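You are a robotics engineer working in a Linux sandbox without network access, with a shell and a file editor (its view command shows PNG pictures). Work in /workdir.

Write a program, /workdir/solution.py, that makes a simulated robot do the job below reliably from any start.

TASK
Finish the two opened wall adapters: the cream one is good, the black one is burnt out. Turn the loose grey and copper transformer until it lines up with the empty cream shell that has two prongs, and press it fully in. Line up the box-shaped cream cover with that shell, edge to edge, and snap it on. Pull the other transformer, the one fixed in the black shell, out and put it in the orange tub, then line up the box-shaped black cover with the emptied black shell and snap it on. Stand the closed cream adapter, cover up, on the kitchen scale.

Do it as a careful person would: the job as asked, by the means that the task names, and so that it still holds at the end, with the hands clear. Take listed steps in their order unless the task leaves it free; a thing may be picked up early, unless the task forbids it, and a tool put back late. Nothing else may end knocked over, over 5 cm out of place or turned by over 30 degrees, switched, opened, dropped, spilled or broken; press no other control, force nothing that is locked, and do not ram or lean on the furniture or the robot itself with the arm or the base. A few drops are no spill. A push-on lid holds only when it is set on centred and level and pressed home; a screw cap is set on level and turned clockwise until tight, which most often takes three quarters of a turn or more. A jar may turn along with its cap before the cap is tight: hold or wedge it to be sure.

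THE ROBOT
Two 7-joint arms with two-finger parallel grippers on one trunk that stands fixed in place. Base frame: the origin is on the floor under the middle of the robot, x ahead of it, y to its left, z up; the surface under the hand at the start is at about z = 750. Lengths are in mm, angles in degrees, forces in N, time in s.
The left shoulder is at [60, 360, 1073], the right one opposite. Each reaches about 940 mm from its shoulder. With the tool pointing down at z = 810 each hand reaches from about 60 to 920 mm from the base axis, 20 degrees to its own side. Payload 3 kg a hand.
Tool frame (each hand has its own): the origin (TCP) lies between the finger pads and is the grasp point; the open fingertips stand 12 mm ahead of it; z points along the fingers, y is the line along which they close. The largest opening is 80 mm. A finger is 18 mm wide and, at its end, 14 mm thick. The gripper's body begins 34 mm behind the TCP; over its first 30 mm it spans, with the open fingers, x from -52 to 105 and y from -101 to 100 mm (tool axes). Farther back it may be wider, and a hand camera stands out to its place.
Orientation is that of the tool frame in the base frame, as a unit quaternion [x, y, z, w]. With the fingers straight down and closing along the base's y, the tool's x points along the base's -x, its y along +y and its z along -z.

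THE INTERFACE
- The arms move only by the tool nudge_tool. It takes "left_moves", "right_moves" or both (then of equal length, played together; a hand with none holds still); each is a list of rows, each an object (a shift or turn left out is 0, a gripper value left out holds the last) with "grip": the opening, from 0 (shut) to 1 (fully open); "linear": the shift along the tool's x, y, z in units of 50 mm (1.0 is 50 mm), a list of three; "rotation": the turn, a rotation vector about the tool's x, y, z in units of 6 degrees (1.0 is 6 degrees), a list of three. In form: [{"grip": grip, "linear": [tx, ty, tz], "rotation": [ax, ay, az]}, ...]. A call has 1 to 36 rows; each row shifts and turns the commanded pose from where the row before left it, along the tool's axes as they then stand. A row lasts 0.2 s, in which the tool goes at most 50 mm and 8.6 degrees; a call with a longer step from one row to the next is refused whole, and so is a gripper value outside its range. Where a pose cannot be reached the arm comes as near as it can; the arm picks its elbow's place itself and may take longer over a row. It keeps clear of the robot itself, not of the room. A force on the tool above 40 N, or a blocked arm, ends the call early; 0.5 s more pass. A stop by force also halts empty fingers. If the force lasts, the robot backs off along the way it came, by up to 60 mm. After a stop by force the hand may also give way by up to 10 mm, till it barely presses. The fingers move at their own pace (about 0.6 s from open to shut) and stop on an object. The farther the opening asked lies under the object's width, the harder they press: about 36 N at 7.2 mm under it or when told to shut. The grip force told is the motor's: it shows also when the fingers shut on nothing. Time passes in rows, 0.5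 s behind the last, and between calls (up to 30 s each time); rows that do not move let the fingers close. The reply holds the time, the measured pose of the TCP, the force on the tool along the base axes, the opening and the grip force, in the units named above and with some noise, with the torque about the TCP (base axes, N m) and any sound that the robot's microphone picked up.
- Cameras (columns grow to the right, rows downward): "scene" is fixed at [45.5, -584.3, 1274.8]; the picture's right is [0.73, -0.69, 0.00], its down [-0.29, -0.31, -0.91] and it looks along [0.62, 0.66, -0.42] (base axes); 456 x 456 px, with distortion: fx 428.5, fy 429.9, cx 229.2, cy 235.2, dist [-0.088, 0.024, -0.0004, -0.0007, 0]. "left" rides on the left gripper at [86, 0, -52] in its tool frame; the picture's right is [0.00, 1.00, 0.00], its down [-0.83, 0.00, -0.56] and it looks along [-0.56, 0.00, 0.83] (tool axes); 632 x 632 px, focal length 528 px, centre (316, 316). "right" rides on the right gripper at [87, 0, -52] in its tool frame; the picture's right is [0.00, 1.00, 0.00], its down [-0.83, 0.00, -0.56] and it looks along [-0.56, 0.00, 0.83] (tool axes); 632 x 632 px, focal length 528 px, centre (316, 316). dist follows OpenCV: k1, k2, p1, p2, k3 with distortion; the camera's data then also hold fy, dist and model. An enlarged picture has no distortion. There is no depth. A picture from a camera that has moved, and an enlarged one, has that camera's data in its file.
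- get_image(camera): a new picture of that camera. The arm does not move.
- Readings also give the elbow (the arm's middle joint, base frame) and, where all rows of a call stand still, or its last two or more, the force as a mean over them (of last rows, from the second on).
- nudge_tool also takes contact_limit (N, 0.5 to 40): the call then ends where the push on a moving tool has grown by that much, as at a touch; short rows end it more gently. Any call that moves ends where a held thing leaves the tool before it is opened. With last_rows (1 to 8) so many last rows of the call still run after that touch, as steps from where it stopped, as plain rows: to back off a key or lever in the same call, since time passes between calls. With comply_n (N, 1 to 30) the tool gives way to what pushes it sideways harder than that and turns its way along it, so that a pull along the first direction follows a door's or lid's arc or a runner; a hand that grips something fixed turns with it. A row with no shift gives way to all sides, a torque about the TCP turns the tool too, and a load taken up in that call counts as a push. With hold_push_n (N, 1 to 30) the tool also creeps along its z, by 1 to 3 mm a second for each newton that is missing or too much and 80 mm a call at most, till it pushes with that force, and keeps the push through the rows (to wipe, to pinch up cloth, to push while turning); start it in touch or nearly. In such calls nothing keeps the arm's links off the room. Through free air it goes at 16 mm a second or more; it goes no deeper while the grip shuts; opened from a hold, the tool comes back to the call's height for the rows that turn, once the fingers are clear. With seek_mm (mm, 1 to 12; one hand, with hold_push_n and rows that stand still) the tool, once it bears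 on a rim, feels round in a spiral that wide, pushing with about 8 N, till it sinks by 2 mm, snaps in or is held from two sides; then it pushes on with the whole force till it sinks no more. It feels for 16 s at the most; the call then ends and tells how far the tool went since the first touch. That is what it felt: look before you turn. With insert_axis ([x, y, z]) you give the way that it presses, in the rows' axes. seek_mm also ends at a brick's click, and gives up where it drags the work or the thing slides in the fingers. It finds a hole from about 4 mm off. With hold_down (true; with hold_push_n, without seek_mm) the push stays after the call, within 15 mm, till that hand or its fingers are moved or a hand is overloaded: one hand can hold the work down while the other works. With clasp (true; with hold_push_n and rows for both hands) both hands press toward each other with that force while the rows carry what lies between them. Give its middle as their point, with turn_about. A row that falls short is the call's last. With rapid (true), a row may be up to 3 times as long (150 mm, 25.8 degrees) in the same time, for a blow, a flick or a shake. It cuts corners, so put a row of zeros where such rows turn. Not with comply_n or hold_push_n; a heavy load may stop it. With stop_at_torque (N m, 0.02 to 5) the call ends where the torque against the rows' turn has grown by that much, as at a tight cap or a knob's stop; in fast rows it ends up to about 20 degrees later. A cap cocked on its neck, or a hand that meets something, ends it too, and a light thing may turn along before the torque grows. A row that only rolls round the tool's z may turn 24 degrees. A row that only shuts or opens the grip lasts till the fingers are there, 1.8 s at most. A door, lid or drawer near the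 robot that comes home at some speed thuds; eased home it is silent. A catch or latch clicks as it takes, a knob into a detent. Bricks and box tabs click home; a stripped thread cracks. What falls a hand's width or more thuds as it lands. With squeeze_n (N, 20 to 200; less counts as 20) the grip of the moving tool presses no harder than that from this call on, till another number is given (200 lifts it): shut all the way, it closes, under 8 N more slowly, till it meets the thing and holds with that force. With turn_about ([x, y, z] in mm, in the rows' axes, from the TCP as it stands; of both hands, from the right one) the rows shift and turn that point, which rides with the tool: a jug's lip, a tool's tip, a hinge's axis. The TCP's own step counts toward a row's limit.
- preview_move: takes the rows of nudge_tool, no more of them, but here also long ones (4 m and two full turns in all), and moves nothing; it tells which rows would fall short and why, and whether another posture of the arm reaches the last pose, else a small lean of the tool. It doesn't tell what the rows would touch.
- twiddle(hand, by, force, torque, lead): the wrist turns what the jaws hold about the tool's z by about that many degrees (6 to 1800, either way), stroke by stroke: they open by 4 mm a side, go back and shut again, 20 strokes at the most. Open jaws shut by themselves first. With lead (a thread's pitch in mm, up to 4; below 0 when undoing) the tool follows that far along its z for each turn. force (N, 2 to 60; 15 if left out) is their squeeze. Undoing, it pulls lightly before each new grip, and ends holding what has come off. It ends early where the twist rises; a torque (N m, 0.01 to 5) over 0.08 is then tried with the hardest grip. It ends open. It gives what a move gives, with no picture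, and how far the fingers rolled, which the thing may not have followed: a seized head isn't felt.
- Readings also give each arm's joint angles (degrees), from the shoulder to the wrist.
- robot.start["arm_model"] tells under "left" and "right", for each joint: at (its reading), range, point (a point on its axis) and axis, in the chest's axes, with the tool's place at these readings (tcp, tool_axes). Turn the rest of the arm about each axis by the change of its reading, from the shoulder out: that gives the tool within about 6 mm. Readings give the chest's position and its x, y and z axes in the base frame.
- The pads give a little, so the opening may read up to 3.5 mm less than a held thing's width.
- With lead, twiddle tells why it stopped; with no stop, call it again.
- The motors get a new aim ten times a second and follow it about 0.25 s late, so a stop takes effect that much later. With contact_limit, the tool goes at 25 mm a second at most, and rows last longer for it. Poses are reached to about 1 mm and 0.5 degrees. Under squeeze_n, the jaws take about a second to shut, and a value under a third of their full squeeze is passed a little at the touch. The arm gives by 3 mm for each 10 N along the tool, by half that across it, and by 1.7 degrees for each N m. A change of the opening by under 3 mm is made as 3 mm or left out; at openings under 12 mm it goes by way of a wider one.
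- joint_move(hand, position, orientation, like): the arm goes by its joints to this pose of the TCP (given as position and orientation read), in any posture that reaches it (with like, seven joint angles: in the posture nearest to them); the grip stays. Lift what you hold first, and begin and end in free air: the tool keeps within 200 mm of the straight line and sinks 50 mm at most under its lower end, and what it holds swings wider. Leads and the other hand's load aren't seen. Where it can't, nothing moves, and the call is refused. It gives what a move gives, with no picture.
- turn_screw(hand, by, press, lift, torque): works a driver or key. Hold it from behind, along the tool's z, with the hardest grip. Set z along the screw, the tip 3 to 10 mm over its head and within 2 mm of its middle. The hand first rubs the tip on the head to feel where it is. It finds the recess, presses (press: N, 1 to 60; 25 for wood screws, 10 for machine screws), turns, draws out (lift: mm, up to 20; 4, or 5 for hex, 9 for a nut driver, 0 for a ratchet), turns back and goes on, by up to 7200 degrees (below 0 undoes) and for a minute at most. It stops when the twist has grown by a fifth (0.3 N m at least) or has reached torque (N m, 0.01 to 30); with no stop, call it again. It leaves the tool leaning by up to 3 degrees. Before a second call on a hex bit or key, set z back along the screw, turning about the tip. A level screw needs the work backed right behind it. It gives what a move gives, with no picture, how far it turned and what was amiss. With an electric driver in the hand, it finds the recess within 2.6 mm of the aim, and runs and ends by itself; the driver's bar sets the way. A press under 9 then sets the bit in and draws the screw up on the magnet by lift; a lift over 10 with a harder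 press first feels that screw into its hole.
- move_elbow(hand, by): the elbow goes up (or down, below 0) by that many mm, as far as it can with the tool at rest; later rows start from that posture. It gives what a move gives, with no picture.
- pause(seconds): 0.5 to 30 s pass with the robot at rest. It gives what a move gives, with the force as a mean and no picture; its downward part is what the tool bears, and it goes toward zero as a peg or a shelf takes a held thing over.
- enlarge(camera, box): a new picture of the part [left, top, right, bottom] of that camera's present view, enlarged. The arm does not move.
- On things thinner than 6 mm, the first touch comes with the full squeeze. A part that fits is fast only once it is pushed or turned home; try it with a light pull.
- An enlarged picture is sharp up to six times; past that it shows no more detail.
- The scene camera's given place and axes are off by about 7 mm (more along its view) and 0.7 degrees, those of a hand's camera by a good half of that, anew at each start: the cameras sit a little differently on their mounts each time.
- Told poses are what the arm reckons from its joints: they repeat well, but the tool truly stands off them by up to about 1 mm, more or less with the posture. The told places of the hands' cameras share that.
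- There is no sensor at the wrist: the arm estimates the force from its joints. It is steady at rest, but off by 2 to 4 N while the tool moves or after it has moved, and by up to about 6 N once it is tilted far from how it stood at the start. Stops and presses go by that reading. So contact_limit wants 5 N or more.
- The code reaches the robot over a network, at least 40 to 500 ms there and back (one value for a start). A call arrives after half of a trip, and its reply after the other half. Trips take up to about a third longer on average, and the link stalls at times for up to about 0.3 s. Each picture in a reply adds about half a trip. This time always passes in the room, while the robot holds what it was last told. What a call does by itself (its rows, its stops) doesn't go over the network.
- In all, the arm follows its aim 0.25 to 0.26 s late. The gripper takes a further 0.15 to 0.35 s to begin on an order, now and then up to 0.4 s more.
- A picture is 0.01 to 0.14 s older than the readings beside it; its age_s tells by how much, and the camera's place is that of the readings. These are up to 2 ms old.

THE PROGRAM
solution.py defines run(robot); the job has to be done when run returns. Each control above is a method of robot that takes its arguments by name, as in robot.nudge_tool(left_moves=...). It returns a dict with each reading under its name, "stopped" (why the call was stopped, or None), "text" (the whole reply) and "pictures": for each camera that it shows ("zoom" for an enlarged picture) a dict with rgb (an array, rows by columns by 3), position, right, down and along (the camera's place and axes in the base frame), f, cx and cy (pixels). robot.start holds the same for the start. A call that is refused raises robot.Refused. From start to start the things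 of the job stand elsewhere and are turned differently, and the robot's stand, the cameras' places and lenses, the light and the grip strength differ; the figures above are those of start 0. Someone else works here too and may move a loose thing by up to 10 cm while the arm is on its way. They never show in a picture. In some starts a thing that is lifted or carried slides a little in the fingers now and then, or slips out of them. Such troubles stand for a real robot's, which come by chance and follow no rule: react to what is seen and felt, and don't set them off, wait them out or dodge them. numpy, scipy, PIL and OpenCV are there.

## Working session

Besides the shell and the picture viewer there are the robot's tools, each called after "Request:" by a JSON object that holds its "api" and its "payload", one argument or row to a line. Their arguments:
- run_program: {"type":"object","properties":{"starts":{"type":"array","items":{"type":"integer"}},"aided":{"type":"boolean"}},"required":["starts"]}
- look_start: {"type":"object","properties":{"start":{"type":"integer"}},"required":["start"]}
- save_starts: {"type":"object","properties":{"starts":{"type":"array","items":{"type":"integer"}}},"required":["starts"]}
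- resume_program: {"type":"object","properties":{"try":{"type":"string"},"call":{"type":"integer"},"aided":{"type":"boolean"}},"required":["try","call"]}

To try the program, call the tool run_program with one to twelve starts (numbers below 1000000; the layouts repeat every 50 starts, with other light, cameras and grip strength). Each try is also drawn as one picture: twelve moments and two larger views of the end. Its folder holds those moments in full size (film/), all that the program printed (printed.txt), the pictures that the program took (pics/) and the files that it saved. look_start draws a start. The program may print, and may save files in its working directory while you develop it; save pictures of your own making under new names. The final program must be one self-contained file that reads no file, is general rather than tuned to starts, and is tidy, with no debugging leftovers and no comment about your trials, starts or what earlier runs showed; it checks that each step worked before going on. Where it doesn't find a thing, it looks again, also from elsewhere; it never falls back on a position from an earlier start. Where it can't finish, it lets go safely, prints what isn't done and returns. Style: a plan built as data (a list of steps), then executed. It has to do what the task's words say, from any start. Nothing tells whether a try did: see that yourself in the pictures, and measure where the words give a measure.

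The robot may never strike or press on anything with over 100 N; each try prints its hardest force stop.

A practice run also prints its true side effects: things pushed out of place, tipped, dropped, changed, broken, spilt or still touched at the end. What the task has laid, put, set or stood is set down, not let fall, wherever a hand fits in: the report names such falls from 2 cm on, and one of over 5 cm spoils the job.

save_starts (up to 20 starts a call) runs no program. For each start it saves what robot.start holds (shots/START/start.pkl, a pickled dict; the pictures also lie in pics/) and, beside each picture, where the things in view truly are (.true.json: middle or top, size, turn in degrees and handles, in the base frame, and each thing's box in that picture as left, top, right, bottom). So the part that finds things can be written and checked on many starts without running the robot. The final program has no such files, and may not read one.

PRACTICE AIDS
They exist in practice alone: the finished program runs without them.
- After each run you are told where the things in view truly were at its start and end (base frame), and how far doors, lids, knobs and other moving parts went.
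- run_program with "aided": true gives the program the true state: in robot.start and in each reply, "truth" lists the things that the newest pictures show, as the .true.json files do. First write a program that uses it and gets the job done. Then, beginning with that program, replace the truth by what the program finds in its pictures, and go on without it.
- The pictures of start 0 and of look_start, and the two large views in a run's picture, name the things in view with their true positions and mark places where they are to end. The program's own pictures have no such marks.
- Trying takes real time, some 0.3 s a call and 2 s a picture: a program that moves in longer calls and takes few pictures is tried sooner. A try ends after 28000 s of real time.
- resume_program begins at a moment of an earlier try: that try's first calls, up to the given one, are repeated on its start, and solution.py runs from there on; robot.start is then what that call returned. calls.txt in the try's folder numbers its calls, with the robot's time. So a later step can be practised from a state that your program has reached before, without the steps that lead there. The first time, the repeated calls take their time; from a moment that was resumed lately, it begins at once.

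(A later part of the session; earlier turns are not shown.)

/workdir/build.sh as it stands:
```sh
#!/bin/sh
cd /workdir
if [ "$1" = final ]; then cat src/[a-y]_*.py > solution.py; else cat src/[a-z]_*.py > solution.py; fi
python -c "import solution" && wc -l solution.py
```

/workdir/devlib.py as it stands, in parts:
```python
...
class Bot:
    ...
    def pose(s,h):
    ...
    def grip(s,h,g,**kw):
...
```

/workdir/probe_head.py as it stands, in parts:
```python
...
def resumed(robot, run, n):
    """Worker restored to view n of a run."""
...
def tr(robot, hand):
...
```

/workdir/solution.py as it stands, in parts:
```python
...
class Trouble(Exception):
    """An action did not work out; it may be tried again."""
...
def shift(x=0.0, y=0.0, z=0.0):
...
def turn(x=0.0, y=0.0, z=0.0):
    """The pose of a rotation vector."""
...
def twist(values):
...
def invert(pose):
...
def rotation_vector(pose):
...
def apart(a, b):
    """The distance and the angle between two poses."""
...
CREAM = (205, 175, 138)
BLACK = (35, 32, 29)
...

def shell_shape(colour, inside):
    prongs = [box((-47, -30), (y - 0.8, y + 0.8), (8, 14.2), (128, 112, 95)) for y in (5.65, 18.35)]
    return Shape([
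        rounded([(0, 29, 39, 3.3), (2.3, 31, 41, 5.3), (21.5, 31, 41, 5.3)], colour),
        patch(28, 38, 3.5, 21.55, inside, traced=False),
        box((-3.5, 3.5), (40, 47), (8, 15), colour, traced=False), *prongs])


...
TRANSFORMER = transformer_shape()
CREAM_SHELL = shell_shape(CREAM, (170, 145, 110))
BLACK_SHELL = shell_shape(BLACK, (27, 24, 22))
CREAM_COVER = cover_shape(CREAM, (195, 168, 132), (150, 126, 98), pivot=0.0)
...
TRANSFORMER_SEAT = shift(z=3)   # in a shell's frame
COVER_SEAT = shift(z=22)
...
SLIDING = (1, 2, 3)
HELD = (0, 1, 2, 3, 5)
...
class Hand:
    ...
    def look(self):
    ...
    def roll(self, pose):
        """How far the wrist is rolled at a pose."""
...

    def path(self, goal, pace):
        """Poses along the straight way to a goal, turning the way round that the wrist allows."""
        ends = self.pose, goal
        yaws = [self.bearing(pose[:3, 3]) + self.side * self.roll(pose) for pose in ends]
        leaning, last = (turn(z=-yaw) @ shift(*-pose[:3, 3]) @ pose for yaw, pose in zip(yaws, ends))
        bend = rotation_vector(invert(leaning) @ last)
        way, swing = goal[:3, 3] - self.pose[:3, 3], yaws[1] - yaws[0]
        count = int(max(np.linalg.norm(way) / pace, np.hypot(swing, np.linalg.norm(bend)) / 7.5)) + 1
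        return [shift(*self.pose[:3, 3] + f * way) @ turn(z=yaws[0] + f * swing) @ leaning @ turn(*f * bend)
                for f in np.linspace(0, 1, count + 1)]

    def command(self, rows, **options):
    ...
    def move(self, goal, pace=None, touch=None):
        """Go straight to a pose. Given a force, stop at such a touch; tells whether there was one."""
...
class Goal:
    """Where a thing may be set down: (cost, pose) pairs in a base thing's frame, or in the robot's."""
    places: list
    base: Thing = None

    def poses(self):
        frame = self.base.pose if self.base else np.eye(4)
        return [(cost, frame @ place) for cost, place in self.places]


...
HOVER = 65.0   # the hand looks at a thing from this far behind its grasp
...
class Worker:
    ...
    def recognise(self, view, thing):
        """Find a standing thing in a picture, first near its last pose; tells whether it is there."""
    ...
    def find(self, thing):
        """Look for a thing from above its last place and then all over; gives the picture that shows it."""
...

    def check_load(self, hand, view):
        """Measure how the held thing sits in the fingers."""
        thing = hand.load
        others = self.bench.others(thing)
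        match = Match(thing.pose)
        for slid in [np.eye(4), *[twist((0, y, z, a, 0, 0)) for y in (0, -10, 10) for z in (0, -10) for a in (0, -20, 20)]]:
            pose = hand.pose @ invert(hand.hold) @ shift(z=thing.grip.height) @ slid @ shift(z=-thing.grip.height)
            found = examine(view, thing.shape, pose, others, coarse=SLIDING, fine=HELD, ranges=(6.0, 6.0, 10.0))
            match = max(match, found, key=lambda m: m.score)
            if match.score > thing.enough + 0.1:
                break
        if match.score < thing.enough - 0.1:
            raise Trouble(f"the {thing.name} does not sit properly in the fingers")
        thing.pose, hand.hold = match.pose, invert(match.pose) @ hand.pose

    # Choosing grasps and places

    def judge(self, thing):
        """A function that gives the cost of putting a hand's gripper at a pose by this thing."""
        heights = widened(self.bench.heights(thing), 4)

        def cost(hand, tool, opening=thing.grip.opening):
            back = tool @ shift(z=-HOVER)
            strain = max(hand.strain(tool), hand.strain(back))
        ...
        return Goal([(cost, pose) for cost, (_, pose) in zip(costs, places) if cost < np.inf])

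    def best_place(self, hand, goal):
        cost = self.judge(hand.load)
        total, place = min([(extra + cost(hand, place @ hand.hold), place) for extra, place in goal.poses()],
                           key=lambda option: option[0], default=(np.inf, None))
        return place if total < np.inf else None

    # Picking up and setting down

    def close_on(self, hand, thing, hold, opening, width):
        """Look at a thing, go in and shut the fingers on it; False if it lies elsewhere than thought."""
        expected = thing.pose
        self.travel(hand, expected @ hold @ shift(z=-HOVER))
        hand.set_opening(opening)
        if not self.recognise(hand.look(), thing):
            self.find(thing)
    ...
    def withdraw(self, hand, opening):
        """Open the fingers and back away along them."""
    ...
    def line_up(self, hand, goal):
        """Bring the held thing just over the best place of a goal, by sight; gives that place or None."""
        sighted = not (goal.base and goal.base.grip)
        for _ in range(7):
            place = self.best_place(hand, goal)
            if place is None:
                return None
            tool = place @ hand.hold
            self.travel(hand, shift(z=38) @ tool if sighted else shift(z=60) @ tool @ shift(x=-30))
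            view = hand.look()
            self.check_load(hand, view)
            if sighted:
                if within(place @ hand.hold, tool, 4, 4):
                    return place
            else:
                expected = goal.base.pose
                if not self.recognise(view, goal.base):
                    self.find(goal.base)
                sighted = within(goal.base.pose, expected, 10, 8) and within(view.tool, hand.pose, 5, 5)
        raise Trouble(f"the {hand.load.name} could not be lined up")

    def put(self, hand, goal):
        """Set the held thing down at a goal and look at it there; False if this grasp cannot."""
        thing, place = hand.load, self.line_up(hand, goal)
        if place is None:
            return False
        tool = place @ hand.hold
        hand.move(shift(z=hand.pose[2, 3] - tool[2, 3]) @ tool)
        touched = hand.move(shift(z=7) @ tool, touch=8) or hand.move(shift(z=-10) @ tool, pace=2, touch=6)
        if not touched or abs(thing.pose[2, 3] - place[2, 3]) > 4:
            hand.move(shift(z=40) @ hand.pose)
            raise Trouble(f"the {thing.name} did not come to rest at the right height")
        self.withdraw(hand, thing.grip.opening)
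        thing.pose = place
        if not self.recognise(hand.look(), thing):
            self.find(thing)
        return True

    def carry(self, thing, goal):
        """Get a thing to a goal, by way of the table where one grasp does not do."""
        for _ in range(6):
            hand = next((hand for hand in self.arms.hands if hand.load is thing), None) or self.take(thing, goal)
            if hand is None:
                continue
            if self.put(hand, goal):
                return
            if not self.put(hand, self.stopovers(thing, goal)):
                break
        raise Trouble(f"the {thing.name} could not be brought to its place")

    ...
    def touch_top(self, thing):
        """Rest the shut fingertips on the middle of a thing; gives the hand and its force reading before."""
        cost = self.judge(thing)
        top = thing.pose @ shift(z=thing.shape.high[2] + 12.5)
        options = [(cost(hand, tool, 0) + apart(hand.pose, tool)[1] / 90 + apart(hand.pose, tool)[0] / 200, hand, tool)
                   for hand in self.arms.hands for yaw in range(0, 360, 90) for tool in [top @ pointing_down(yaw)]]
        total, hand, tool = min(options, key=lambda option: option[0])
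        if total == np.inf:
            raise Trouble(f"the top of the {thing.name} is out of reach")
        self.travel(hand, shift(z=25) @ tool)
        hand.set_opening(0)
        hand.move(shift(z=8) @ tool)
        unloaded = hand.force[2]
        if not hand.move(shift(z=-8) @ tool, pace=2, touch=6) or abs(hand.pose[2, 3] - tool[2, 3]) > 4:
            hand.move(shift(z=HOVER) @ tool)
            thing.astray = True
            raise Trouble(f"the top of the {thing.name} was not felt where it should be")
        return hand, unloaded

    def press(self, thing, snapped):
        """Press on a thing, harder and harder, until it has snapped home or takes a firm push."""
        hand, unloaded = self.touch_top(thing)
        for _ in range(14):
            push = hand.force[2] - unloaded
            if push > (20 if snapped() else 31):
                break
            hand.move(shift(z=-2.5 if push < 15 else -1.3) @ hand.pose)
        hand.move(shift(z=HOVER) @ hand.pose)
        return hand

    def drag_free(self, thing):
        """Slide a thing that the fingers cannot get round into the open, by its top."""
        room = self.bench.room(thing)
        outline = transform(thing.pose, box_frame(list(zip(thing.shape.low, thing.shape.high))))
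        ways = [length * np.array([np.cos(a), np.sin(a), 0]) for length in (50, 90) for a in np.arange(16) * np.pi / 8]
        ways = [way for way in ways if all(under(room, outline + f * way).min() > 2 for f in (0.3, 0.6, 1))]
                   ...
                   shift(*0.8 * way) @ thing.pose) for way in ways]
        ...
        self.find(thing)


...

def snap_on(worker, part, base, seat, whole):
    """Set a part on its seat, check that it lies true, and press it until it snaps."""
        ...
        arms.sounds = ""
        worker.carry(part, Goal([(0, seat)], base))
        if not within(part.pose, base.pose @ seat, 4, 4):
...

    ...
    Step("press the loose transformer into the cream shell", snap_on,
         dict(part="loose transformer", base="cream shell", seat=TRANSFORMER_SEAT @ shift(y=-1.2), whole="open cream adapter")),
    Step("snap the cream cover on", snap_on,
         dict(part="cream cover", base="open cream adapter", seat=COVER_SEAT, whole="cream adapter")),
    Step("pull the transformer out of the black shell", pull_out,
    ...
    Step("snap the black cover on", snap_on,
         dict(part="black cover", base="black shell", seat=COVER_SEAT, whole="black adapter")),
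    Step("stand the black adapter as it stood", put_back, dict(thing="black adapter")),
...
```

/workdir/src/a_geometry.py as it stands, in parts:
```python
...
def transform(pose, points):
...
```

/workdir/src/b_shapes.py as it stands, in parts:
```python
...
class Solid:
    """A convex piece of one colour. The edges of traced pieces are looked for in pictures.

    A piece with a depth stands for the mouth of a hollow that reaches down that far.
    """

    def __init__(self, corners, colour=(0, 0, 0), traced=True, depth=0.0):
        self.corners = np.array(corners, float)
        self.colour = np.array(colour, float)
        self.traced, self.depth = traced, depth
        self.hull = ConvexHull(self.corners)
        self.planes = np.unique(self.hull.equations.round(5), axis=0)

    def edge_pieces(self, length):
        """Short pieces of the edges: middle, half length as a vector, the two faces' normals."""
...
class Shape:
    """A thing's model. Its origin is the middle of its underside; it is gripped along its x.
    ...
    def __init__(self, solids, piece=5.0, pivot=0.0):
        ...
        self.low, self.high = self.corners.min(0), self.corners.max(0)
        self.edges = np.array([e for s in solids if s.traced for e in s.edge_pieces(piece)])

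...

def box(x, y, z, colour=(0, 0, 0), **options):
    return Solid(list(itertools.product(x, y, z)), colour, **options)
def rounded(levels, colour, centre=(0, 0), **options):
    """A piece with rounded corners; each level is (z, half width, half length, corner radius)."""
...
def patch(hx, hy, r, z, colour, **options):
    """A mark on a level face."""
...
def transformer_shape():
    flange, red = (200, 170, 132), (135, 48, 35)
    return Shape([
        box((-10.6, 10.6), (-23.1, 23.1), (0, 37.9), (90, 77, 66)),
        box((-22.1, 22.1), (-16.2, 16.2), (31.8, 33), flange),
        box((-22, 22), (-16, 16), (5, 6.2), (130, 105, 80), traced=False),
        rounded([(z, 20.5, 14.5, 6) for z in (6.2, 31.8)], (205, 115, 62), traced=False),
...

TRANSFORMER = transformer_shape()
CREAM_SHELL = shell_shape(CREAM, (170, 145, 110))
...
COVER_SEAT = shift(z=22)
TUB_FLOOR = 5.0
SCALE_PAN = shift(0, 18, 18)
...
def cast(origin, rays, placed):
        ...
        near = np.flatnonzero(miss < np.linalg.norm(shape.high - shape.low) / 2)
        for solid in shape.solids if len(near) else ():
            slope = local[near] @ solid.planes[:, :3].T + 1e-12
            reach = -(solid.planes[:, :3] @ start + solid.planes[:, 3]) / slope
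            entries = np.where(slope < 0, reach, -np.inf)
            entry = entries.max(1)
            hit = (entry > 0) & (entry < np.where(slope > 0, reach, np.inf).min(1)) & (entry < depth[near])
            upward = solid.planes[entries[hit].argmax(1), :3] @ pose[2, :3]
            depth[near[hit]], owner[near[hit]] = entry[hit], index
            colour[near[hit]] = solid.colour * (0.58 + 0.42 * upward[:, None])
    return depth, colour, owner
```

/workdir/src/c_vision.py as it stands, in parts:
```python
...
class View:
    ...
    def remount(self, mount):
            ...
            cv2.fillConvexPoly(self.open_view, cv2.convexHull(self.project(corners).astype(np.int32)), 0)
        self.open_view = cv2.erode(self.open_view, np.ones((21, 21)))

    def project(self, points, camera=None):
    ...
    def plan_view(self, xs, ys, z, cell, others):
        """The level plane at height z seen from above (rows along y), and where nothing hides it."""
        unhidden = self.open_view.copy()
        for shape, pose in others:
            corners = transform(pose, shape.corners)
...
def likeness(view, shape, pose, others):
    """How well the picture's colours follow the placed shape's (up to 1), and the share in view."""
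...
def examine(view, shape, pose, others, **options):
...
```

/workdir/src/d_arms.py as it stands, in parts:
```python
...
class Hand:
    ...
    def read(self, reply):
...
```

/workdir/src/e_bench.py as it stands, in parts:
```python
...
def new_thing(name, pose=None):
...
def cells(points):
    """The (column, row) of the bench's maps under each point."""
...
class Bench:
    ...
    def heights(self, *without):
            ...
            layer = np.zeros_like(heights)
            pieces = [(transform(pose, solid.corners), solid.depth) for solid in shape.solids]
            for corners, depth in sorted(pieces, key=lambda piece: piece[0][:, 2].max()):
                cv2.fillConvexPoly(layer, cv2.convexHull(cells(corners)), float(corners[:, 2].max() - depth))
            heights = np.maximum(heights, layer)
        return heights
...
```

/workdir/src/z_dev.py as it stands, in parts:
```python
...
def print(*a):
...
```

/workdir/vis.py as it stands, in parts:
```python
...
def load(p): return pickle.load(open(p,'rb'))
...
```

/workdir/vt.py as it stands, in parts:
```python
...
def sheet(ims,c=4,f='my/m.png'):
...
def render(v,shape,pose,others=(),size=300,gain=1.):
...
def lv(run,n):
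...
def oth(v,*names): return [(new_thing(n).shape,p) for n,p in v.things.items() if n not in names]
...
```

Request:
{"api": "resume_program", "payload": {
  "try": "016_start0",
  "call": 79,
  "aided": true
}}

```text
start 0: the program ran to its end; ended at 206 s after 57 calls; force stops 0; side effects: adapter core is still touched; picture: runs/018_start0/film.png
truly, at the start (base frame, mm): adapter transformer middle [555.0, -201.0, 769.0], turned 115.0 degrees; cream adapter shell top [477.0, -69.0, 753.0], turned -89.0 degrees; wall adapter middle [483.0, -61.0, 761.0], turned -89.0 degrees; adapter transformer middle [608.0, 23.0, 772.0], turned -90.0 degrees; copper tub middle [830.0, 260.0, 782.0], turned -88.0 degrees; wall adapter middle [607.0, 28.0, 761.0], turned -90.0 degrees; kitchen scale pan top [838.0, 50.0, 768.0], turned -90.0 degrees; adapter cover middle [620.0, -370.0, 765.0], turned -90.0 degrees; adapter cover middle [600.0, 170.0, 765.0], turned -90.0 degrees; bundled power cord middle [768.0, -153.0, 763.0], turned -90.0 degrees; gold cable connector middle [873.0, -372.0, 756.0], turned -167.0 degrees; kitchen scale tare button middle [734.0, -5.0, 769.0], slid to -0.0 (shut 0.0, open 2.0); antenna cable end middle [910.0, -355.0, 761.0]
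truly, at the end (base frame, mm): adapter transformer middle [483.0, -68.0, 803.0], turned -93.0 degrees; cream adapter shell top [478.0, -68.0, 753.0], turned -88.0 degrees; wall adapter middle [484.0, -60.0, 761.0], turned -88.0 degrees; copper tub middle [830.0, 260.0, 782.0], turned -88.0 degrees; wall adapter middle [607.0, 28.0, 761.0], turned -90.0 degrees; kitchen scale pan top [838.0, 50.0, 768.0], turned -90.0 degrees; kitchen scale tare button middle [734.0, -5.0, 769.0], slid to -0.0 (shut 0.0, open 2.0); adapter cover middle [600.0, 170.0, 765.0], turned -90.0 degrees; bundled power cord middle [768.0, -153.0, 763.0], turned -90.0 degrees; adapter cover middle [620.0, -370.0, 765.0], turned -90.0 degrees; kitchen scale middle [820.0, 50.0, 759.0], turned -90.0 degrees; power lead middle [864.0, -101.0, 767.0]; cord strain relief middle [919.0, -97.0, 818.0], turned -81.0 degrees
truly, parts that move: kitchen scale tare button slides from 0 (shut) to 2 (open) mm: -0 at the start, -0 to -0 on the way, -0 at the end
(1.5, 0, 0) True [ 1.9 -0.2  4.5] [-0.2 -0.1 -0.2] [ 1.2  0.6 -1.2] 
      [('former', [484.0, -68.0, 804.0], -89.0, 1), ('dapter', [483.0, -61.0, 761.0], -89.0, 0)]
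(3, 0, 0) True [ 2.4  1.2 13. ] [0.2 0.2 0.3] [-0.3  0.9 -3.5] 
      [('former', [485.0, -69.0, 812.0], -89.0, 1), ('dapter', [483.0, -61.0, 761.0], -89.0, 0)]
(4.5, 0, 0) True [ 4.8 -0.2  3.9] [ 0.1  0.1 -0.2] [ 0.1  0.3 -2.3] 
      [('former', [484.0, -71.0, 803.0], -89.0, 1), ('dapter', [483.0, -61.0, 761.0], -89.0, 0)]
(6, 0, 0) True [ 6.1  1.1 16.5] [ 0.1  0.1 -0.2] [ 0.4  0.8 -1.7] 
      [('former', [485.0, -71.0, 815.0], -89.0, 1), ('dapter', [483.0, -61.0, 761.0], -89.0, 0)]
(0, 0, 0) True [0.6 0.5 4.1] [ 0.2 -0.1 -0. ] [ 0.5  1.5 -2.4] 
      [('former', [484.0, -67.0, 803.0], -89.0, 1), ('dapter', [483.0, -59.0, 761.0], -89.0, 0)]
(-1, 0, 0) True [-1.4  1.1  4.5] [ 0.2  0.  -0. ] [ 0.   0.1 -2.1] 
      [('former', [484.0, -65.0, 803.0], -89.0, 1), ('dapter', [484.0, -60.0, 761.0], -88.0, 0)]
(-2, 0, 0) True [-2.4 -0.1 14.7] [ 0.2 -0.1 -0. ] [ 1.   0.1 -2.3] 
      [('former', [484.0, -64.0, 813.0], -89.0, 1), ('dapter', [484.0, -60.0, 761.0], -88.0, 0)]
(2, 1.5, 0) True [ 2.1  1.6 13.5] [-0.2  0.2 -0.2] [ 0.3  0.5 -2. ] 
      [('former', [485.0, -68.0, 812.0], -89.0, 1), ('dapter', [484.0, -60.0, 761.0], -88.0, 0)]
(2, 3, 0) True [ 1.8  3.9 13.7] [ 0.3 -0.1 -0. ] [-0.5 -0.6 -1.6] 
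      [('former', [488.0, -68.0, 813.0], -89.0, 1), ('dapter', [484.0, -60.0, 761.0], -88.0, 0)]
(2, 5, 0) True [ 1.7  4.8 14.1] [-0.2  0.2 -0. ] [-0.1  0.8 -3.1] 
      [('former', [489.0, -68.0, 814.0], -89.0, 1), ('dapter', [484.0, -60.0, 761.0], -88.0, 0)]
(2, -3, 0) True [ 1.9 -3.1  4.2] [-0.3 -0.1  0.1] [ 0.9  0.4 -2.2] 
      [('former', [481.0, -68.0, 803.0], -89.0, 1), ('dapter', [484.0, -60.0, 761.0], -88.0, 0)]
(2, -6, 0) True [ 1.4 -5.3  4.1] [0.1 0.2 0.1] [-0.3  0.4 -3. ] 
      [('former', [479.0, -68.0, 803.0], -89.0, 1), ('dapter', [484.0, -60.0, 761.0], -88.0, 0)]
(2, -2, 4) True [ 1.  -2.1  4.2] [ 0.3 -0.1  4.1] [-0.3  0.9 -2.7] 
      [('former', [482.0, -67.0, 803.0], -85.0, 1), ('dapter', [484.0, -60.0, 761.0], -88.0, 0)]
(2, -2, -4) True [ 1.7 -0.7  4. ] [ 0.2  0.  -4.2] [ 0.6  0.  -2.7] 
      [('former', [483.0, -68.0, 803.0], -93.0, 1), ('dapter', [484.0, -60.0, 761.0], -88.0, 0)]
```

```bash
cd /workdir && cat src/[a-g]_*.py probe_head.py > solution.py; cat >> solution.py <<'EOF'
def run(robot):
    w, hand = resumed(robot, '016', 28)
    T, S = hand.load, w.bench.things['cream shell']
    for dx, dy, a in [(2,-8,0),(2,-6,0),(3,-4,0),(2,-3.5,0),(2.5,-2.5,0),(2,-2,0),(1.5,-1.5,0),(1,-1,0)]:
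        tool = S.pose @ shift(dx, dy, 3) @ turn(z=a) @ hand.hold
        hand.move(shift(z=24) @ tool)
        t = hand.move(shift(z=-6) @ tool, pace=2, touch=5)
        for k in range(14):
            hand.command([{'linear': [0, 0, 1.5/50]}])
            if hand.force[2] > 29 or 'snap' in w.arms.sounds: break
        e = invert(S.pose) @ T.pose
        print((dx, dy, a), t, e[:3, 3].round(1), rotation_vector(e).round(1), hand.force, w.arms.sounds)
        print('     ', tr(robot, hand))
        if 'snap' in w.arms.sounds: break
        hand.move(shift(z=30) @ hand.pose)
    w.withdraw(hand, 58)
    print('     ', tr(robot, hand))
EOF
```

```text
(no output)
```

Request:
{"api": "resume_program", "payload": {
  "try": "016_start0",
  "call": 79,
  "aided": true
}}

```text
start 0: the program ran to its end; ended at 239 s after 107 calls; force stops 0; side effects: none; picture: runs/019_start0/film.png
truly, at the start (base frame, mm): adapter transformer middle [555.0, -201.0, 769.0], turned 115.0 degrees; cream adapter shell top [477.0, -69.0, 753.0], turned -89.0 degrees; wall adapter middle [483.0, -61.0, 761.0], turned -89.0 degrees; adapter transformer middle [608.0, 23.0, 772.0], turned -90.0 degrees; copper tub middle [830.0, 260.0, 782.0], turned -88.0 degrees; wall adapter middle [607.0, 28.0, 761.0], turned -90.0 degrees; kitchen scale pan top [838.0, 50.0, 768.0], turned -90.0 degrees; adapter cover middle [620.0, -370.0, 765.0], turned -90.0 degrees; adapter cover middle [600.0, 170.0, 765.0], turned -90.0 degrees; bundled power cord middle [768.0, -153.0, 763.0], turned -90.0 degrees; gold cable connector middle [873.0, -372.0, 756.0], turned -167.0 degrees; kitchen scale tare button middle [734.0, -5.0, 769.0], slid to -0.0 (shut 0.0, open 2.0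); antenna cable end middle [910.0, -355.0, 761.0]
truly, at the end (base frame, mm): adapter transformer middle [484.0, -79.0, 773.0], turned -86.0 degrees; cream adapter shell top [481.0, -80.0, 753.0], turned -87.0 degrees; wall adapter middle [487.0, -71.0, 761.0], turned -87.0 degrees; adapter transformer middle [608.0, 23.0, 772.0], turned -90.0 degrees; copper tub middle [830.0, 260.0, 782.0], turned -88.0 degrees; wall adapter middle [607.0, 28.0, 761.0], turned -90.0 degrees; kitchen scale pan top [838.0, 50.0, 768.0], turned -90.0 degrees; kitchen scale tare button middle [734.0, -5.0, 769.0], slid to -0.0 (shut 0.0, open 2.0); adapter cover middle [600.0, 170.0, 765.0], turned -90.0 degrees; bundled power cord middle [768.0, -153.0, 763.0], turned -90.0 degrees; adapter cover middle [620.0, -370.0, 765.0], turned -90.0 degrees; kitchen scale middle [820.0, 50.0, 759.0], turned -90.0 degrees; power lead middle [864.0, -101.0, 767.0]; cord strain relief middle [919.0, -97.0, 818.0], turned -81.0 degrees
truly, parts that move: kitchen scale tare button slides from 0 (shut) to 2 (open) mm: -0 at the start, -0 to -0 on the way, -0 at the end
(2, -8, 0) True [ 0.2 -5.8  3.7] [ 0.2  0.2 -0. ] [-5.2 -4.9 29.6] 
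      [('former', [479.0, -67.0, 773.0], -89.0, 1), ('dapter', [484.0, -61.0, 761.0], -89.0, 0)]
(2, -6, 0) True [ 0.4 -4.   3.6] [ 0.5  0.8 -0. ] [-3.7 -3.1 29.5] 
      [('former', [480.0, -67.0, 773.0], -89.0, 0), ('dapter', [484.0, -60.0, 761.0], -89.0, 0)]
(3, -4, 0) True [ 0.7 -2.3  3.7] [0.6 0.5 0.1] [-5.3 -2.9 32.1] 
      [('former', [482.0, -67.0, 773.0], -89.0, 0), ('dapter', [485.0, -60.0, 761.0], -89.0, 0)]
(2, -3.5, 0) True [ 0.5 -1.8  3.4] [0.2 0.9 0.1] [-5.3 -3.8 29.7] 
      [('former', [482.0, -67.0, 773.0], -89.0, 0), ('dapter', [485.0, -60.0, 761.0], -89.0, 0)]
(2.5, -2.5, 0) True [ 1.3 -0.2  3.6] [0.4 0.2 0.4] [-4.9 -2.3 30.1] 
      [('former', [484.0, -67.0, 773.0], -88.0, 1), ('dapter', [486.0, -59.0, 761.0], -89.0, 0)]
(2, -2, 0) True [ 0.3 -0.6  3.5] [ 0.3  0.7 -0.2] [-4.  -3.2 30.1] 
      [('former', [484.0, -67.0, 773.0], -89.0, 0), ('dapter', [486.0, -59.0, 761.0], -89.0, 0)]
(1.5, -1.5, 0) True [-0.1  0.7  3.5] [0.5 0.2 0.4] [-5.5 -3.9 30.7] 
      [('former', [485.0, -66.0, 773.0], -88.0, 1), ('dapter', [486.0, -59.0, 761.0], -89.0, 0)]
(1, -1, 0) True [-0.9  1.   3.4] [ 0.4  0.5 -0. ] [-3.  -4.3 29.4] 
      [('former', [485.0, -66.0, 773.0], -89.0, 1), ('dapter', [487.0, -59.0, 761.0], -89.0, 0)]
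      [('former', [484.0, -79.0, 773.0], -86.0, 0), ('dapter', [487.0, -71.0, 761.0], -87.0, 0)]
```

```bash
cd /workdir && python - <<'EOF'
import re
def sub(f, a, b, n=1):
    s = open(f).read(); assert s.count(a) >= 1, (f, a); open(f, 'w').write(s.replace(a, b) if n == 0 else s.replace(a, b, n))
f='src/b_shapes.py'
sub(f, '''    """A convex piece of one colour. The edges of traced pieces are looked for in pictures.

    A piece with a depth stands for the mouth of a hollow that reaches down that far.
    """

    def __init__(self, corners, colour=(0, 0, 0), traced=True, depth=0.0):
        self.corners = np.array(corners, float)
        self.colour = np.array(colour, float)
        self.traced, self.depth = traced, depth
        self.hull = ConvexHull(self.corners)
        self.planes = np.unique(self.hull.equations.round(5), axis=0)
''', '''    """A convex piece of one colour, perhaps with another one cut out of it as a cavity.

    The edges of traced pieces are looked for in pictures.
    """

    def __init__(self, corners, colour, traced=True, cavity=None):
        self.corners = np.array(corners, float)
        self.colour = np.array(colour, float)
        self.traced, self.cavity = traced, cavity
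        self.hull = ConvexHull(self.corners)
        self.planes = np.unique(self.hull.equations.round(5), axis=0)

    def crossing(self, start, rays):
        """How far along each ray the piece begins and ends, and its normals there."""
        normals = self.planes[:, :3]
        slope = rays @ normals.T + 1e-12
        reach = -(normals @ start + self.planes[:, 3]) / slope
        entries, exits = np.where(slope < 0, reach, -np.inf), np.where(slope > 0, reach, np.inf)
        return entries.max(1), exits.min(1), normals[entries.argmax(1)], normals[exits.argmin(1)]

    def surface(self, start, rays):
        """How far along each ray the surface lies (infinite at a miss), its normal and its colour."""
        entry, end, normal, _ = self.crossing(start, rays)
        colour = np.tile(self.colour, (len(rays), 1))
        if self.cavity:
            mouth, wall, _, outward = self.cavity.crossing(start, rays)
            inside = (mouth <= entry) & (entry < wall)
            entry[inside], normal[inside], colour[inside] = wall[inside], -outward[inside], self.cavity.colour
        return np.where((entry > 0) & (entry < end), entry, np.inf), normal, colour
''')
sub(f, '''        self.edges = np.array([e for s in solids if s.traced for e in s.edge_pieces(piece)])''',
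'''        traced = [s for solid in solids for s in (solid, solid.cavity) if s and s.traced]
        self.edges = np.array([edge for solid in traced for edge in solid.edge_pieces(piece)])''')
sub(f, "def box(x, y, z, colour=(0, 0, 0), **options):", "def box(x, y, z, colour, **options):")
sub(f, '''    return Shape([
        rounded([(0, 29, 39, 3.3), (2.3, 31, 41, 5.3), (21.5, 31, 41, 5.3)], colour),
        patch(28, 38, 3.5, 21.55, inside, traced=False),
''', '''    cavity = rounded([(z, 28.5, 38.5, 3.5) for z in (3, 21.6)], inside, traced=False)
    return Shape([
        rounded([(0, 29, 39, 3.3), (2.3, 31, 41, 5.3), (21.5, 31, 41, 5.3)], colour, cavity=cavity),
''')
sub(f, '''TRANSFORMER = transformer_shape()''', '''def tub_shape():
    cavity = rounded([(4, 74, 91, 8), (65.1, 80, 97.2, 10)], (135, 62, 42), traced=False)
    return Shape([rounded([(0, 77, 94, 10), (61, 82.5, 100, 12)], (105, 48, 32), traced=False, cavity=cavity),
                  rounded([(z, 86, 103.3, 16) for z in (61, 65)], (150, 75, 50), cavity=cavity)], piece=14)


TRANSFORMER = transformer_shape()''')
s=open(f).read()
s=re.sub(r"TUB = Shape\(.*?piece=14\)\n", "TUB = tub_shape()\n", s, 1, flags=re.S)
s=s[:s.index("        for solid in shape.solids if len(near) else ():")]+'''        for solid in shape.solids if len(near) else ():
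            reach, normal, tint = solid.surface(start, local[near])
            hit = reach < depth[near]
            depth[near[hit]], owner[near[hit]] = reach[hit], index
            colour[near[hit]] = tint[hit] * (0.58 + 0.42 * normal[hit] @ pose[2, :3])[:, None]
    return depth, colour, owner


'''
s=s.replace("TUB_FLOOR = 5.0","TUB_FLOOR = 4.0")
open(f,'w').write(s)
sub('src/e_bench.py', '''            pieces = [(transform(pose, solid.corners), solid.depth) for solid in shape.solids]
            for corners, depth in sorted(pieces, key=lambda piece: piece[0][:, 2].max()):
                cv2.fillConvexPoly(layer, cv2.convexHull(cells(corners)), float(corners[:, 2].max() - depth))
''', '''            for solid in sorted(shape.solids, key=lambda s: transform(pose, s.corners)[:, 2].max()):
                for piece, level in ((solid, max), (solid.cavity, min))[:2 if solid.cavity else 1]:
                    corners = transform(pose, piece.corners)
                    cv2.fillConvexPoly(layer, cv2.convexHull(cells(corners)), level(corners[:, 2]))
''')
sub('src/c_vision.py', '''        self.open_view = cv2.erode(self.open_view, np.ones((21, 21)))
''', '')
sub('src/c_vision.py', '''        unhidden = self.open_view.copy()
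''', '''        unhidden = cv2.erode(self.open_view, np.ones((21, 21)))
''')
EOF
cat > t10.py <<'EOF'
from vt import *
ims=[]
for n,name in [(22,'cream shell'),(32,'open cream adapter'),(37,'open black adapter'),(40,'open black adapter'),(45,'black shell'),(46,'tub'),(52,'burnt transformer'),(29,'loose transformer'),(49,'burnt transformer')]:
    v=lv('016',n); t=new_thing(name); o=oth(v,name); m=examine(v,t.shape,v.things[name],o)
    print(n,name,round(m.score,2),round(m.visible,2),(invert(v.things[name])@m.pose)[:3,3].round(1),likeness(v,t.shape,m.pose,o))
    ims+=render(v,t.shape,m.pose,o,size=320,gain=2.2 if 'black' in name else 1.1)
sheet(ims,6)
EOF
python t10.py
```

```text
22 cream shell 0.88 0.83 [3.6 4.7 0. ] (np.float32(0.83365464), np.float64(0.827))
32 open cream adapter 0.78 0.78 [0.1 0.7 0. ] (np.float32(0.76845837), np.float64(0.7823333333333333))
37 open black adapter 0.89 0.9 [-0.7  0.6  0. ] (np.float32(0.92154086), np.float64(0.8996666666666667))
40 open black adapter 0.7 0.94 [ 1.2 -1.6  0. ] (np.float32(0.8472008), np.float64(0.935))
45 black shell 0.59 0.9 [-2.9  1.7  0. ] (np.float32(0.77153087), np.float64(0.8973333333333336))
46 tub 0.88 1.0 [-2.8  5.5  0. ] (np.float32(0.8080594), np.float64(0.9993333333333333))
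52 burnt transformer 0.76 0.92 [0.2 0.7 0. ] (np.float32(0.8262716), np.float64(0.925))
29 loose transformer 0.8 0.92 [ 0.  -0.6  0. ] (np.float32(0.79441345), np.float64(0.9243333333333332))
49 burnt transformer 0.79 0.9 [1.3 0.3 0. ] (np.float32(0.7998924), np.float64(0.897))<stdin>:65: DeprecationWarning: 'count' is passed as positional argument
```

View /workdir/my/m.png

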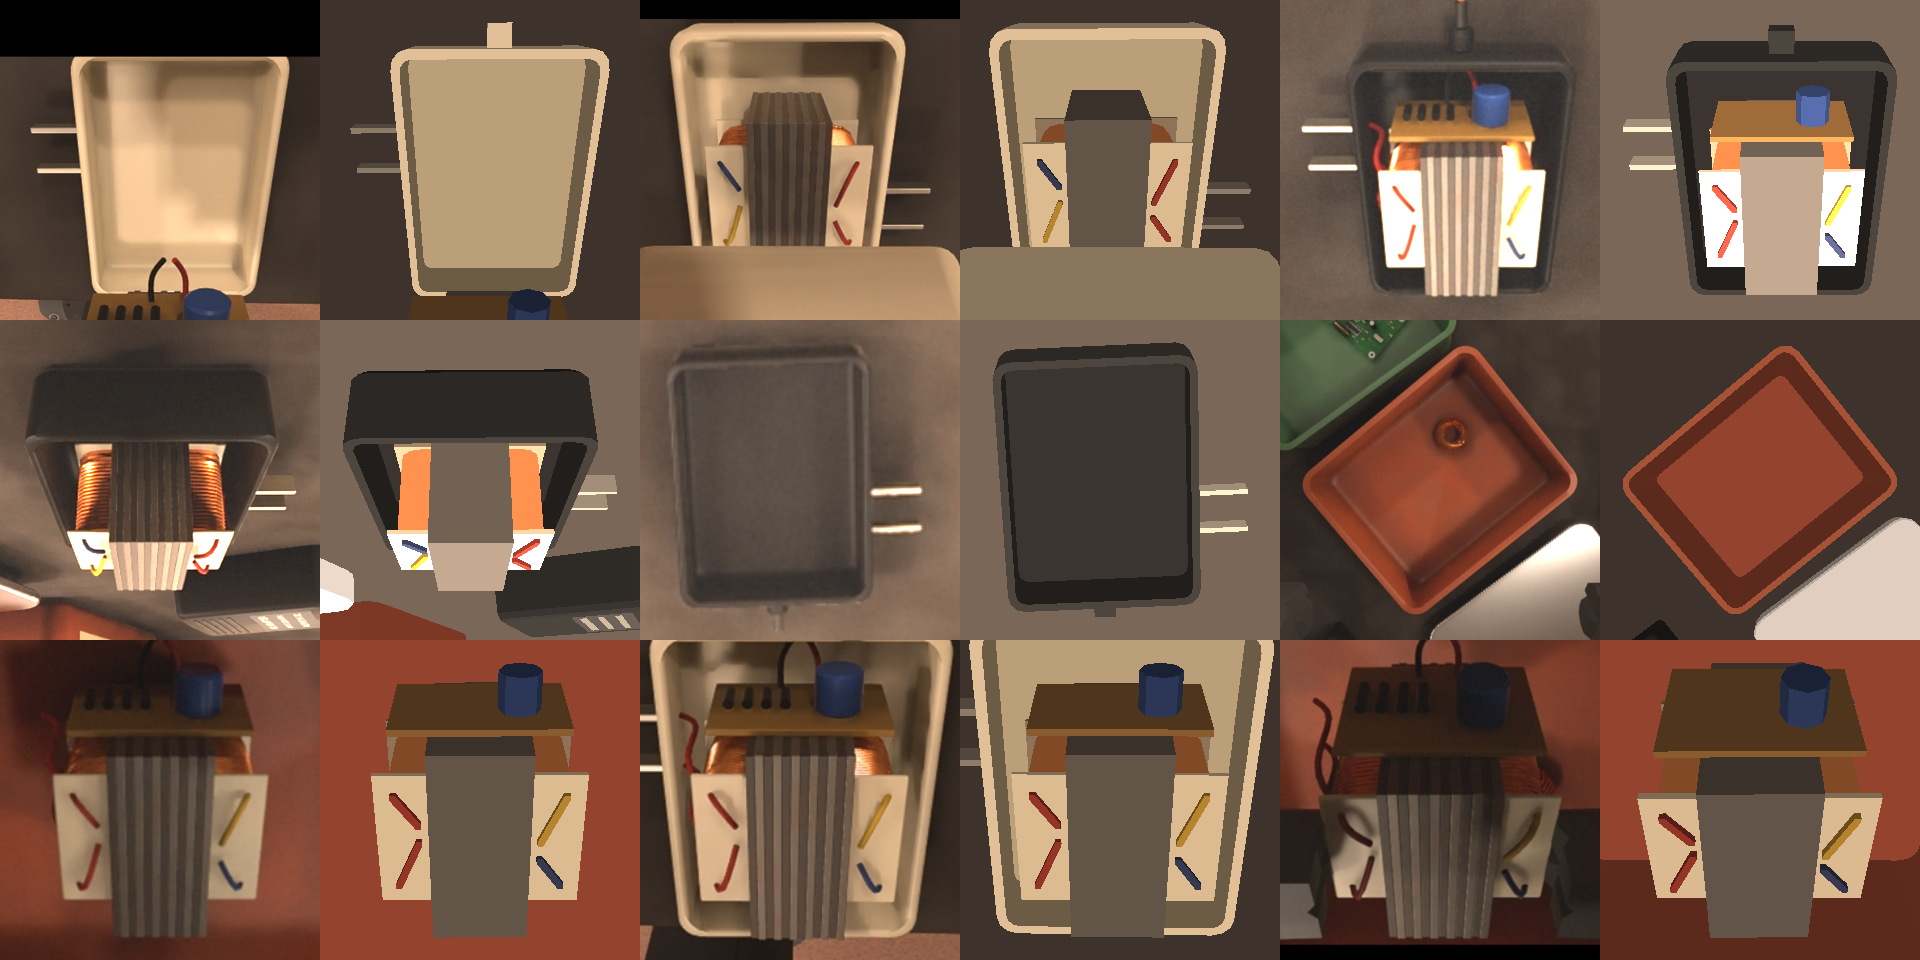

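```bash
cd /workdir && cat > ed.py <<'EOF'
def sub(f, a, b):
    f = f if '/' in f else __import__('glob').glob(f'/workdir/src/{f}_*.py')[0]
    s = open(f).read(); assert s.count(a) == 1, (f, s.count(a), a); open(f, 'w').write(s.replace(a, b))
def between(f, a, b, new):
    """Replace from the start of a up to the start of b."""
    f = __import__('glob').glob(f'/workdir/src/{f}_*.py')[0]
    s = open(f).read(); assert s.count(a) == 1, (f, s.count(a), a)
    i = s.index(a); j = s.index(b, i + 1) if b else len(s)
    open(f, 'w').write(s[:i] + new + s[j:])
EOF
python - <<'EOF'
from ed import *
sub('b', "def shell_shape(colour, inside):", "def shell_shape(colour, inside, rim_shows):")
sub('b', "for z in (3, 21.6)], inside, traced=False)", "for z in (3, 21.6)], inside, traced=rim_shows)")
sub('b', "shell_shape(CREAM, (170, 145, 110))", "shell_shape(CREAM, (190, 160, 122), rim_shows=False)")
sub('b', "shell_shape(BLACK, (27, 24, 22))", "shell_shape(BLACK, (34, 30, 27), rim_shows=True)")
sub('e', '''    """Where a thing may be set down: (cost, pose) pairs in a base thing's frame, or in the robot's."""
    places: list
    base: Thing = None
''', '''    """Where a thing may be set down: (cost, pose) pairs in a base thing's frame, or in the robot's.

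    Until it is almost there, the thing is lowered beside its place by the lead-in.
    """
    places: list
    base: Thing = None
    lead_in: tuple = (0.0, 0.0)
''')
between('f', "    def check_load(", "    # Choosing grasps", '''    def check_load(self, hand, view):
        """Measure how the held thing sits in the fingers."""
        thing = hand.load
        others = self.bench.others(thing)
        options = dict(coarse=SLIDING, fine=HELD)
        match = examine(view, thing.shape, thing.pose, others, ranges=(1.5, 1.5, 2.0), **options)
        to_grip = shift(z=thing.grip.height)
        for y, z, angle in itertools.product((0, -10, 10), (0, -10), (0, -20, 20)):
            if match.score > thing.enough + 0.15:
                break
            slid = thing.pose @ to_grip @ twist((0, y, z, angle, 0, 0)) @ invert(to_grip)
            found = examine(view, thing.shape, slid, others, ranges=(6.0, 6.0, 10.0), **options)
            if found.score > match.score + 0.04:
                match = found
        if match.score < thing.enough - 0.1:
            raise Trouble(f"the {thing.name} does not sit properly in the fingers")
        thing.pose, hand.hold = match.pose, invert(match.pose) @ hand.pose

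''')
between('f', "    def best_place(", "    # Picking up and", '''    def best_place(self, hand, goal):
        """The place of a goal to which the hand gets its load most easily, or None."""
        cost = self.judge(hand.load)
        options = [(extra + cost(hand, place @ hand.hold) + hand.effort(place @ hand.hold), place)
                   for extra, place in goal.poses()]
        total, place = min(options, key=lambda option: option[0], default=(np.inf, None))
        return place if total < np.inf else None

''')
sub('d', '''    def path(self, goal, pace):''', '''    def effort(self, goal):
        """A measure of the way from here to a pose."""
        return abs(self.roll(goal) - self.roll(self.pose)) / 120 + apart(self.pose, goal)[0] / 600

    def path(self, goal, pace):''')
sub('f', "shift(z=60) @ tool @ shift(x=-30))", "shift(z=60) @ tool @ shift(x=-22))")
between('f', "    def put(", "    def carry(", '''    def lower(self, hand, place, lead_in):
        """Lower the held thing by feel; tells whether it has come to rest at the height of its place."""
        tool, beside = place @ hand.hold, place @ shift(*lead_in) @ hand.hold
        hand.move(shift(z=hand.pose[2, 3] - tool[2, 3]) @ beside)
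        touched = (hand.move(shift(z=7) @ beside, touch=7) or hand.move(shift(z=5) @ tool, touch=7)
                   or hand.move(shift(z=-10) @ tool, pace=2, touch=6))
        return touched and abs(hand.load.pose[2, 3] - place[2, 3]) < 4

    def put(self, hand, goal):
        """Set the held thing down at a goal and look at it there; False if this grasp cannot."""
        thing = hand.load
        for _ in range(3):
            place = self.line_up(hand, goal)
            if place is None:
                return False
            if self.lower(hand, place, goal.lead_in):
                self.withdraw(hand, thing.grip.opening)
                thing.pose = place
                if not self.recognise(hand.look(), thing):
                    self.find(thing)
                return True
            hand.move(shift(z=35) @ hand.pose)
        raise Trouble(f"the {thing.name} does not come to rest at the right height")

''')
sub('f', "        unloaded = hand.force[2]\n        if not hand.move(shift(z=-8)", "        unloaded = hand.force\n        if not hand.move(shift(z=-8)")
between('f', "    def press(", "    def drag_free(", '''    def press(self, thing, snapped):
        """Press straight down on a thing, harder and harder, until it has snapped home or takes a firm push."""
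        hand, unloaded = self.touch_top(thing)
        for _ in range(14):
            *sideways, push = hand.force - unloaded
            if push > (20 if snapped() else 32):
                break
            hand.move(shift(*np.divide(sideways, 10), -2.5 if push < 15 else -1.3) @ hand.pose)
        hand.move(shift(z=HOVER) @ hand.pose)

''')
sub('g', "def snap_on(worker, part, base, seat, whole):", "def snap_on(worker, part, base, seat, lead_in, whole):")
sub('g', "Goal([(0, seat)], base))", "Goal([(0, seat)], base, lead_in))")
sub('g', "seat=TRANSFORMER_SEAT @ shift(y=-1.2), whole", "seat=TRANSFORMER_SEAT, lead_in=(1.8, -2.5), whole")
sub('g', 'base="open cream adapter", seat=COVER_SEAT, whole', 'base="open cream adapter", seat=COVER_SEAT, lead_in=(0, 0), whole')
sub('g', 'base="black shell", seat=COVER_SEAT, whole', 'base="black shell", seat=COVER_SEAT, lead_in=(0, 0), whole')
EOF
cat src/[a-g]_*.py probe_head.py > solution.py; cat >> solution.py <<'EOF'
def run(robot):
    w, hand = resumed(robot, '016', 33)
    T, S = hand.load, w.bench.things['open cream adapter']
    for dx, dy, a in [(0,0,0),(1.5,0,0),(3,0,0),(4.5,0,0),(-1.5,0,0),(-3,0,0),(-4.5,0,0),(0,2,0),(0,4,0),(0,-2,0),(0,-4,0),(0,0,4)]:
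        tool = S.pose @ shift(dx, dy, 22) @ turn(z=a) @ hand.hold
        hand.move(shift(z=24) @ tool)
        t = hand.move(shift(z=-6) @ tool, pace=2, touch=5)
        e = invert(S.pose) @ T.pose
        print((dx, dy, a), t, e[:3, 3].round(1), rotation_vector(e).round(1), hand.force, w.arms.sounds)
        hand.move(shift(z=30) @ hand.pose)
        print('     ', tr(robot, hand))
EOF
```

```text
(no output)
```

Request:
{"api": "resume_program", "payload": {
  "try": "016_start0",
  "call": 110,
  "aided": true
}}

```text
start 0: the program ran to its end; ended at 237 s after 49 calls; force stops 0; side effects: adapter/cap is still touched; picture: runs/020_start0/film.png
truly, at the start (base frame, mm): adapter transformer middle [555.0, -201.0, 769.0], turned 115.0 degrees; cream adapter shell top [477.0, -69.0, 753.0], turned -89.0 degrees; wall adapter middle [483.0, -61.0, 761.0], turned -89.0 degrees; adapter transformer middle [608.0, 23.0, 772.0], turned -90.0 degrees; copper tub middle [830.0, 260.0, 782.0], turned -88.0 degrees; wall adapter middle [607.0, 28.0, 761.0], turned -90.0 degrees; kitchen scale pan top [838.0, 50.0, 768.0], turned -90.0 degrees; adapter cover middle [620.0, -370.0, 765.0], turned -90.0 degrees; adapter cover middle [600.0, 170.0, 765.0], turned -90.0 degrees; bundled power cord middle [768.0, -153.0, 763.0], turned -90.0 degrees; gold cable connector middle [873.0, -372.0, 756.0], turned -167.0 degrees; kitchen scale tare button middle [734.0, -5.0, 769.0], slid to -0.0 (shut 0.0, open 2.0); antenna cable end middle [910.0, -355.0, 761.0]
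truly, at the end (base frame, mm): adapter transformer middle [485.0, -70.0, 773.0], turned -88.0 degrees; cream adapter shell top [477.0, -73.0, 753.0], turned -88.0 degrees; wall adapter middle [483.0, -65.0, 761.0], turned -88.0 degrees; adapter transformer middle [608.0, 23.0, 772.0], turned -90.0 degrees; copper tub middle [830.0, 260.0, 782.0], turned -88.0 degrees; kitchen scale pan top [838.0, 50.0, 768.0], turned -90.0 degrees; adapter cover middle [476.0, -70.0, 817.0], turned -85.0 degrees; kitchen scale tare button middle [734.0, -5.0, 769.0], slid to -0.0 (shut 0.0, open 2.0); bundled power cord middle [768.0, -153.0, 763.0], turned -90.0 degrees; kitchen scale middle [820.0, 50.0, 759.0], turned -90.0 degrees; power lead middle [864.0, -101.0, 767.0]; cord strain relief middle [919.0, -97.0, 818.0], turned -81.0 degrees
truly, parts that move: kitchen scale tare button slides from 0 (shut) to 2 (open) mm: -0 at the start, -0 to -0 on the way, -0 at the end
 0) True [-0.2 -0.3 22.9] [-0.2  0.1  0.2] [-0.8 -0.2 -0.6] 
      [('former', [484.0, -66.0, 773.0], -88.0, 0), ('dapter', [483.0, -61.0, 761.0], -88.0, 0), (' cover', [477.0, -69.0, 819.0], -89.0, 0)]
(1.5, 0, 0) True [ 1.7 -0.3 23.2] [-0.1 -0.  -0.3] [-0.4  0.4  0.5] 
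      [('former', [484.0, -68.0, 773.0], -88.0, 0), ('dapter', [483.0, -63.0, 761.0], -88.0, 0), (' cover', [477.0, -71.0, 818.0], -89.0, 0)]
(3, 0, 0) True [ 2.4 -0.  23.3] [-0.1 -0.   0.3] [-0.2  0.6  1.7] 
      [('former', [484.0, -68.0, 773.0], -88.0, 0), ('dapter', [482.0, -63.0, 761.0], -88.0, 0), (' cover', [477.0, -72.0, 818.0], -88.0, 0)]
(4.5, 0, 0) True [ 4.4  0.5 23.1] [-0.1 -0.  -0.3] [ 0.5 -0.1 -0.2] 
      [('former', [485.0, -70.0, 773.0], -88.0, 0), ('dapter', [483.0, -65.0, 761.0], -88.0, 0), (' cover', [476.0, -73.0, 818.0], -89.0, 0)]
(-1.5, 0, 0) True [-1.  -0.5 21.7] [-0.1 -0.   0.3] [-0.2  0.6 -0.1] 
      [('former', [485.0, -70.0, 773.0], -88.0, 0), ('dapter', [483.0, -65.0, 761.0], -88.0, 0), (' cover', [476.0, -68.0, 817.0], -88.0, 0)]
(-3, 0, 0) True [-2.3 -0.2 36.4] [-0.1 -0.  -0.3] [0.2 1.2 1.6] 
      [('former', [485.0, -70.0, 773.0], -88.0, 0), ('dapter', [483.0, -65.0, 761.0], -88.0, 0), (' cover', [476.0, -67.0, 831.0], -89.0, 0)]
(-4.5, 0, 0) True [-4.6 -0.4 36.5] [-0.1 -0.   0.3] [-0.7  0.1  0.2] 
      [('former', [485.0, -70.0, 773.0], -88.0, 0), ('dapter', [483.0, -65.0, 761.0], -88.0, 0), (' cover', [476.0, -65.0, 832.0], -88.0, 0)]
(0, 2, 0) True [-0.3  2.1 21.6] [ 0.2  0.1 -0.1] [0.  0.7 0.4] 
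      [('former', [485.0, -70.0, 773.0], -88.0, 0), ('dapter', [483.0, -65.0, 761.0], -88.0, 0), (' cover', [479.0, -70.0, 817.0], -89.0, 0)]
(0, 4, 0) True [-0.8  4.1 21.7] [-0.1  0.2 -0.1] [0.3 1.7 0. ] 
      [('former', [485.0, -70.0, 773.0], -88.0, 0), ('dapter', [483.0, -65.0, 761.0], -88.0, 0), (' cover', [481.0, -70.0, 817.0], -89.0, 0)]
(0, -2, 0) True [-1.1 -2.1 21.5] [-0.1  0.2 -0.1] [ 0.1 -0.2  1. ] 
      [('former', [485.0, -70.0, 773.0], -88.0, 0), ('dapter', [483.0, -65.0, 761.0], -88.0, 0), (' cover', [474.0, -69.0, 816.0], -89.0, 0)]
(0, -4, 0) True [-0.5 -3.8 28.4] [-0.2  0.2 -0.1] [0.7 0.8 1.4] 
      [('former', [485.0, -70.0, 773.0], -88.0, 0), ('dapter', [483.0, -65.0, 761.0], -88.0, 0), (' cover', [472.0, -69.0, 823.0], -89.0, 0)]
(0, 0, 4) True [-0.1 -0.6 21.7] [0.2 0.1 4.1] [-0.9  1.   1.7] 
      [('former', [485.0, -70.0, 773.0], -88.0, 0), ('dapter', [483.0, -65.0, 761.0], -88.0, 0), (' cover', [476.0, -70.0, 817.0], -85.0, 0)]
```

```bash
cd /workdir && python - <<'EOF'
from ed import *
sub('g', 'base="open cream adapter", seat=COVER_SEAT, lead_in=(0, 0)', 'base="open cream adapter", seat=COVER_SEAT, lead_in=(-1.5, 1.0)')
EOF
./build.sh
cat > lg.sh <<'EOF'
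#!/bin/sh
# log without the motion lines
grep -v '^\[[0-9]*\]     \|  look ' /workdir/runs/$1*/log.txt | cut -c1-${2:-190}
EOF
chmod +x lg.sh
```

```text
1433 solution.py
```

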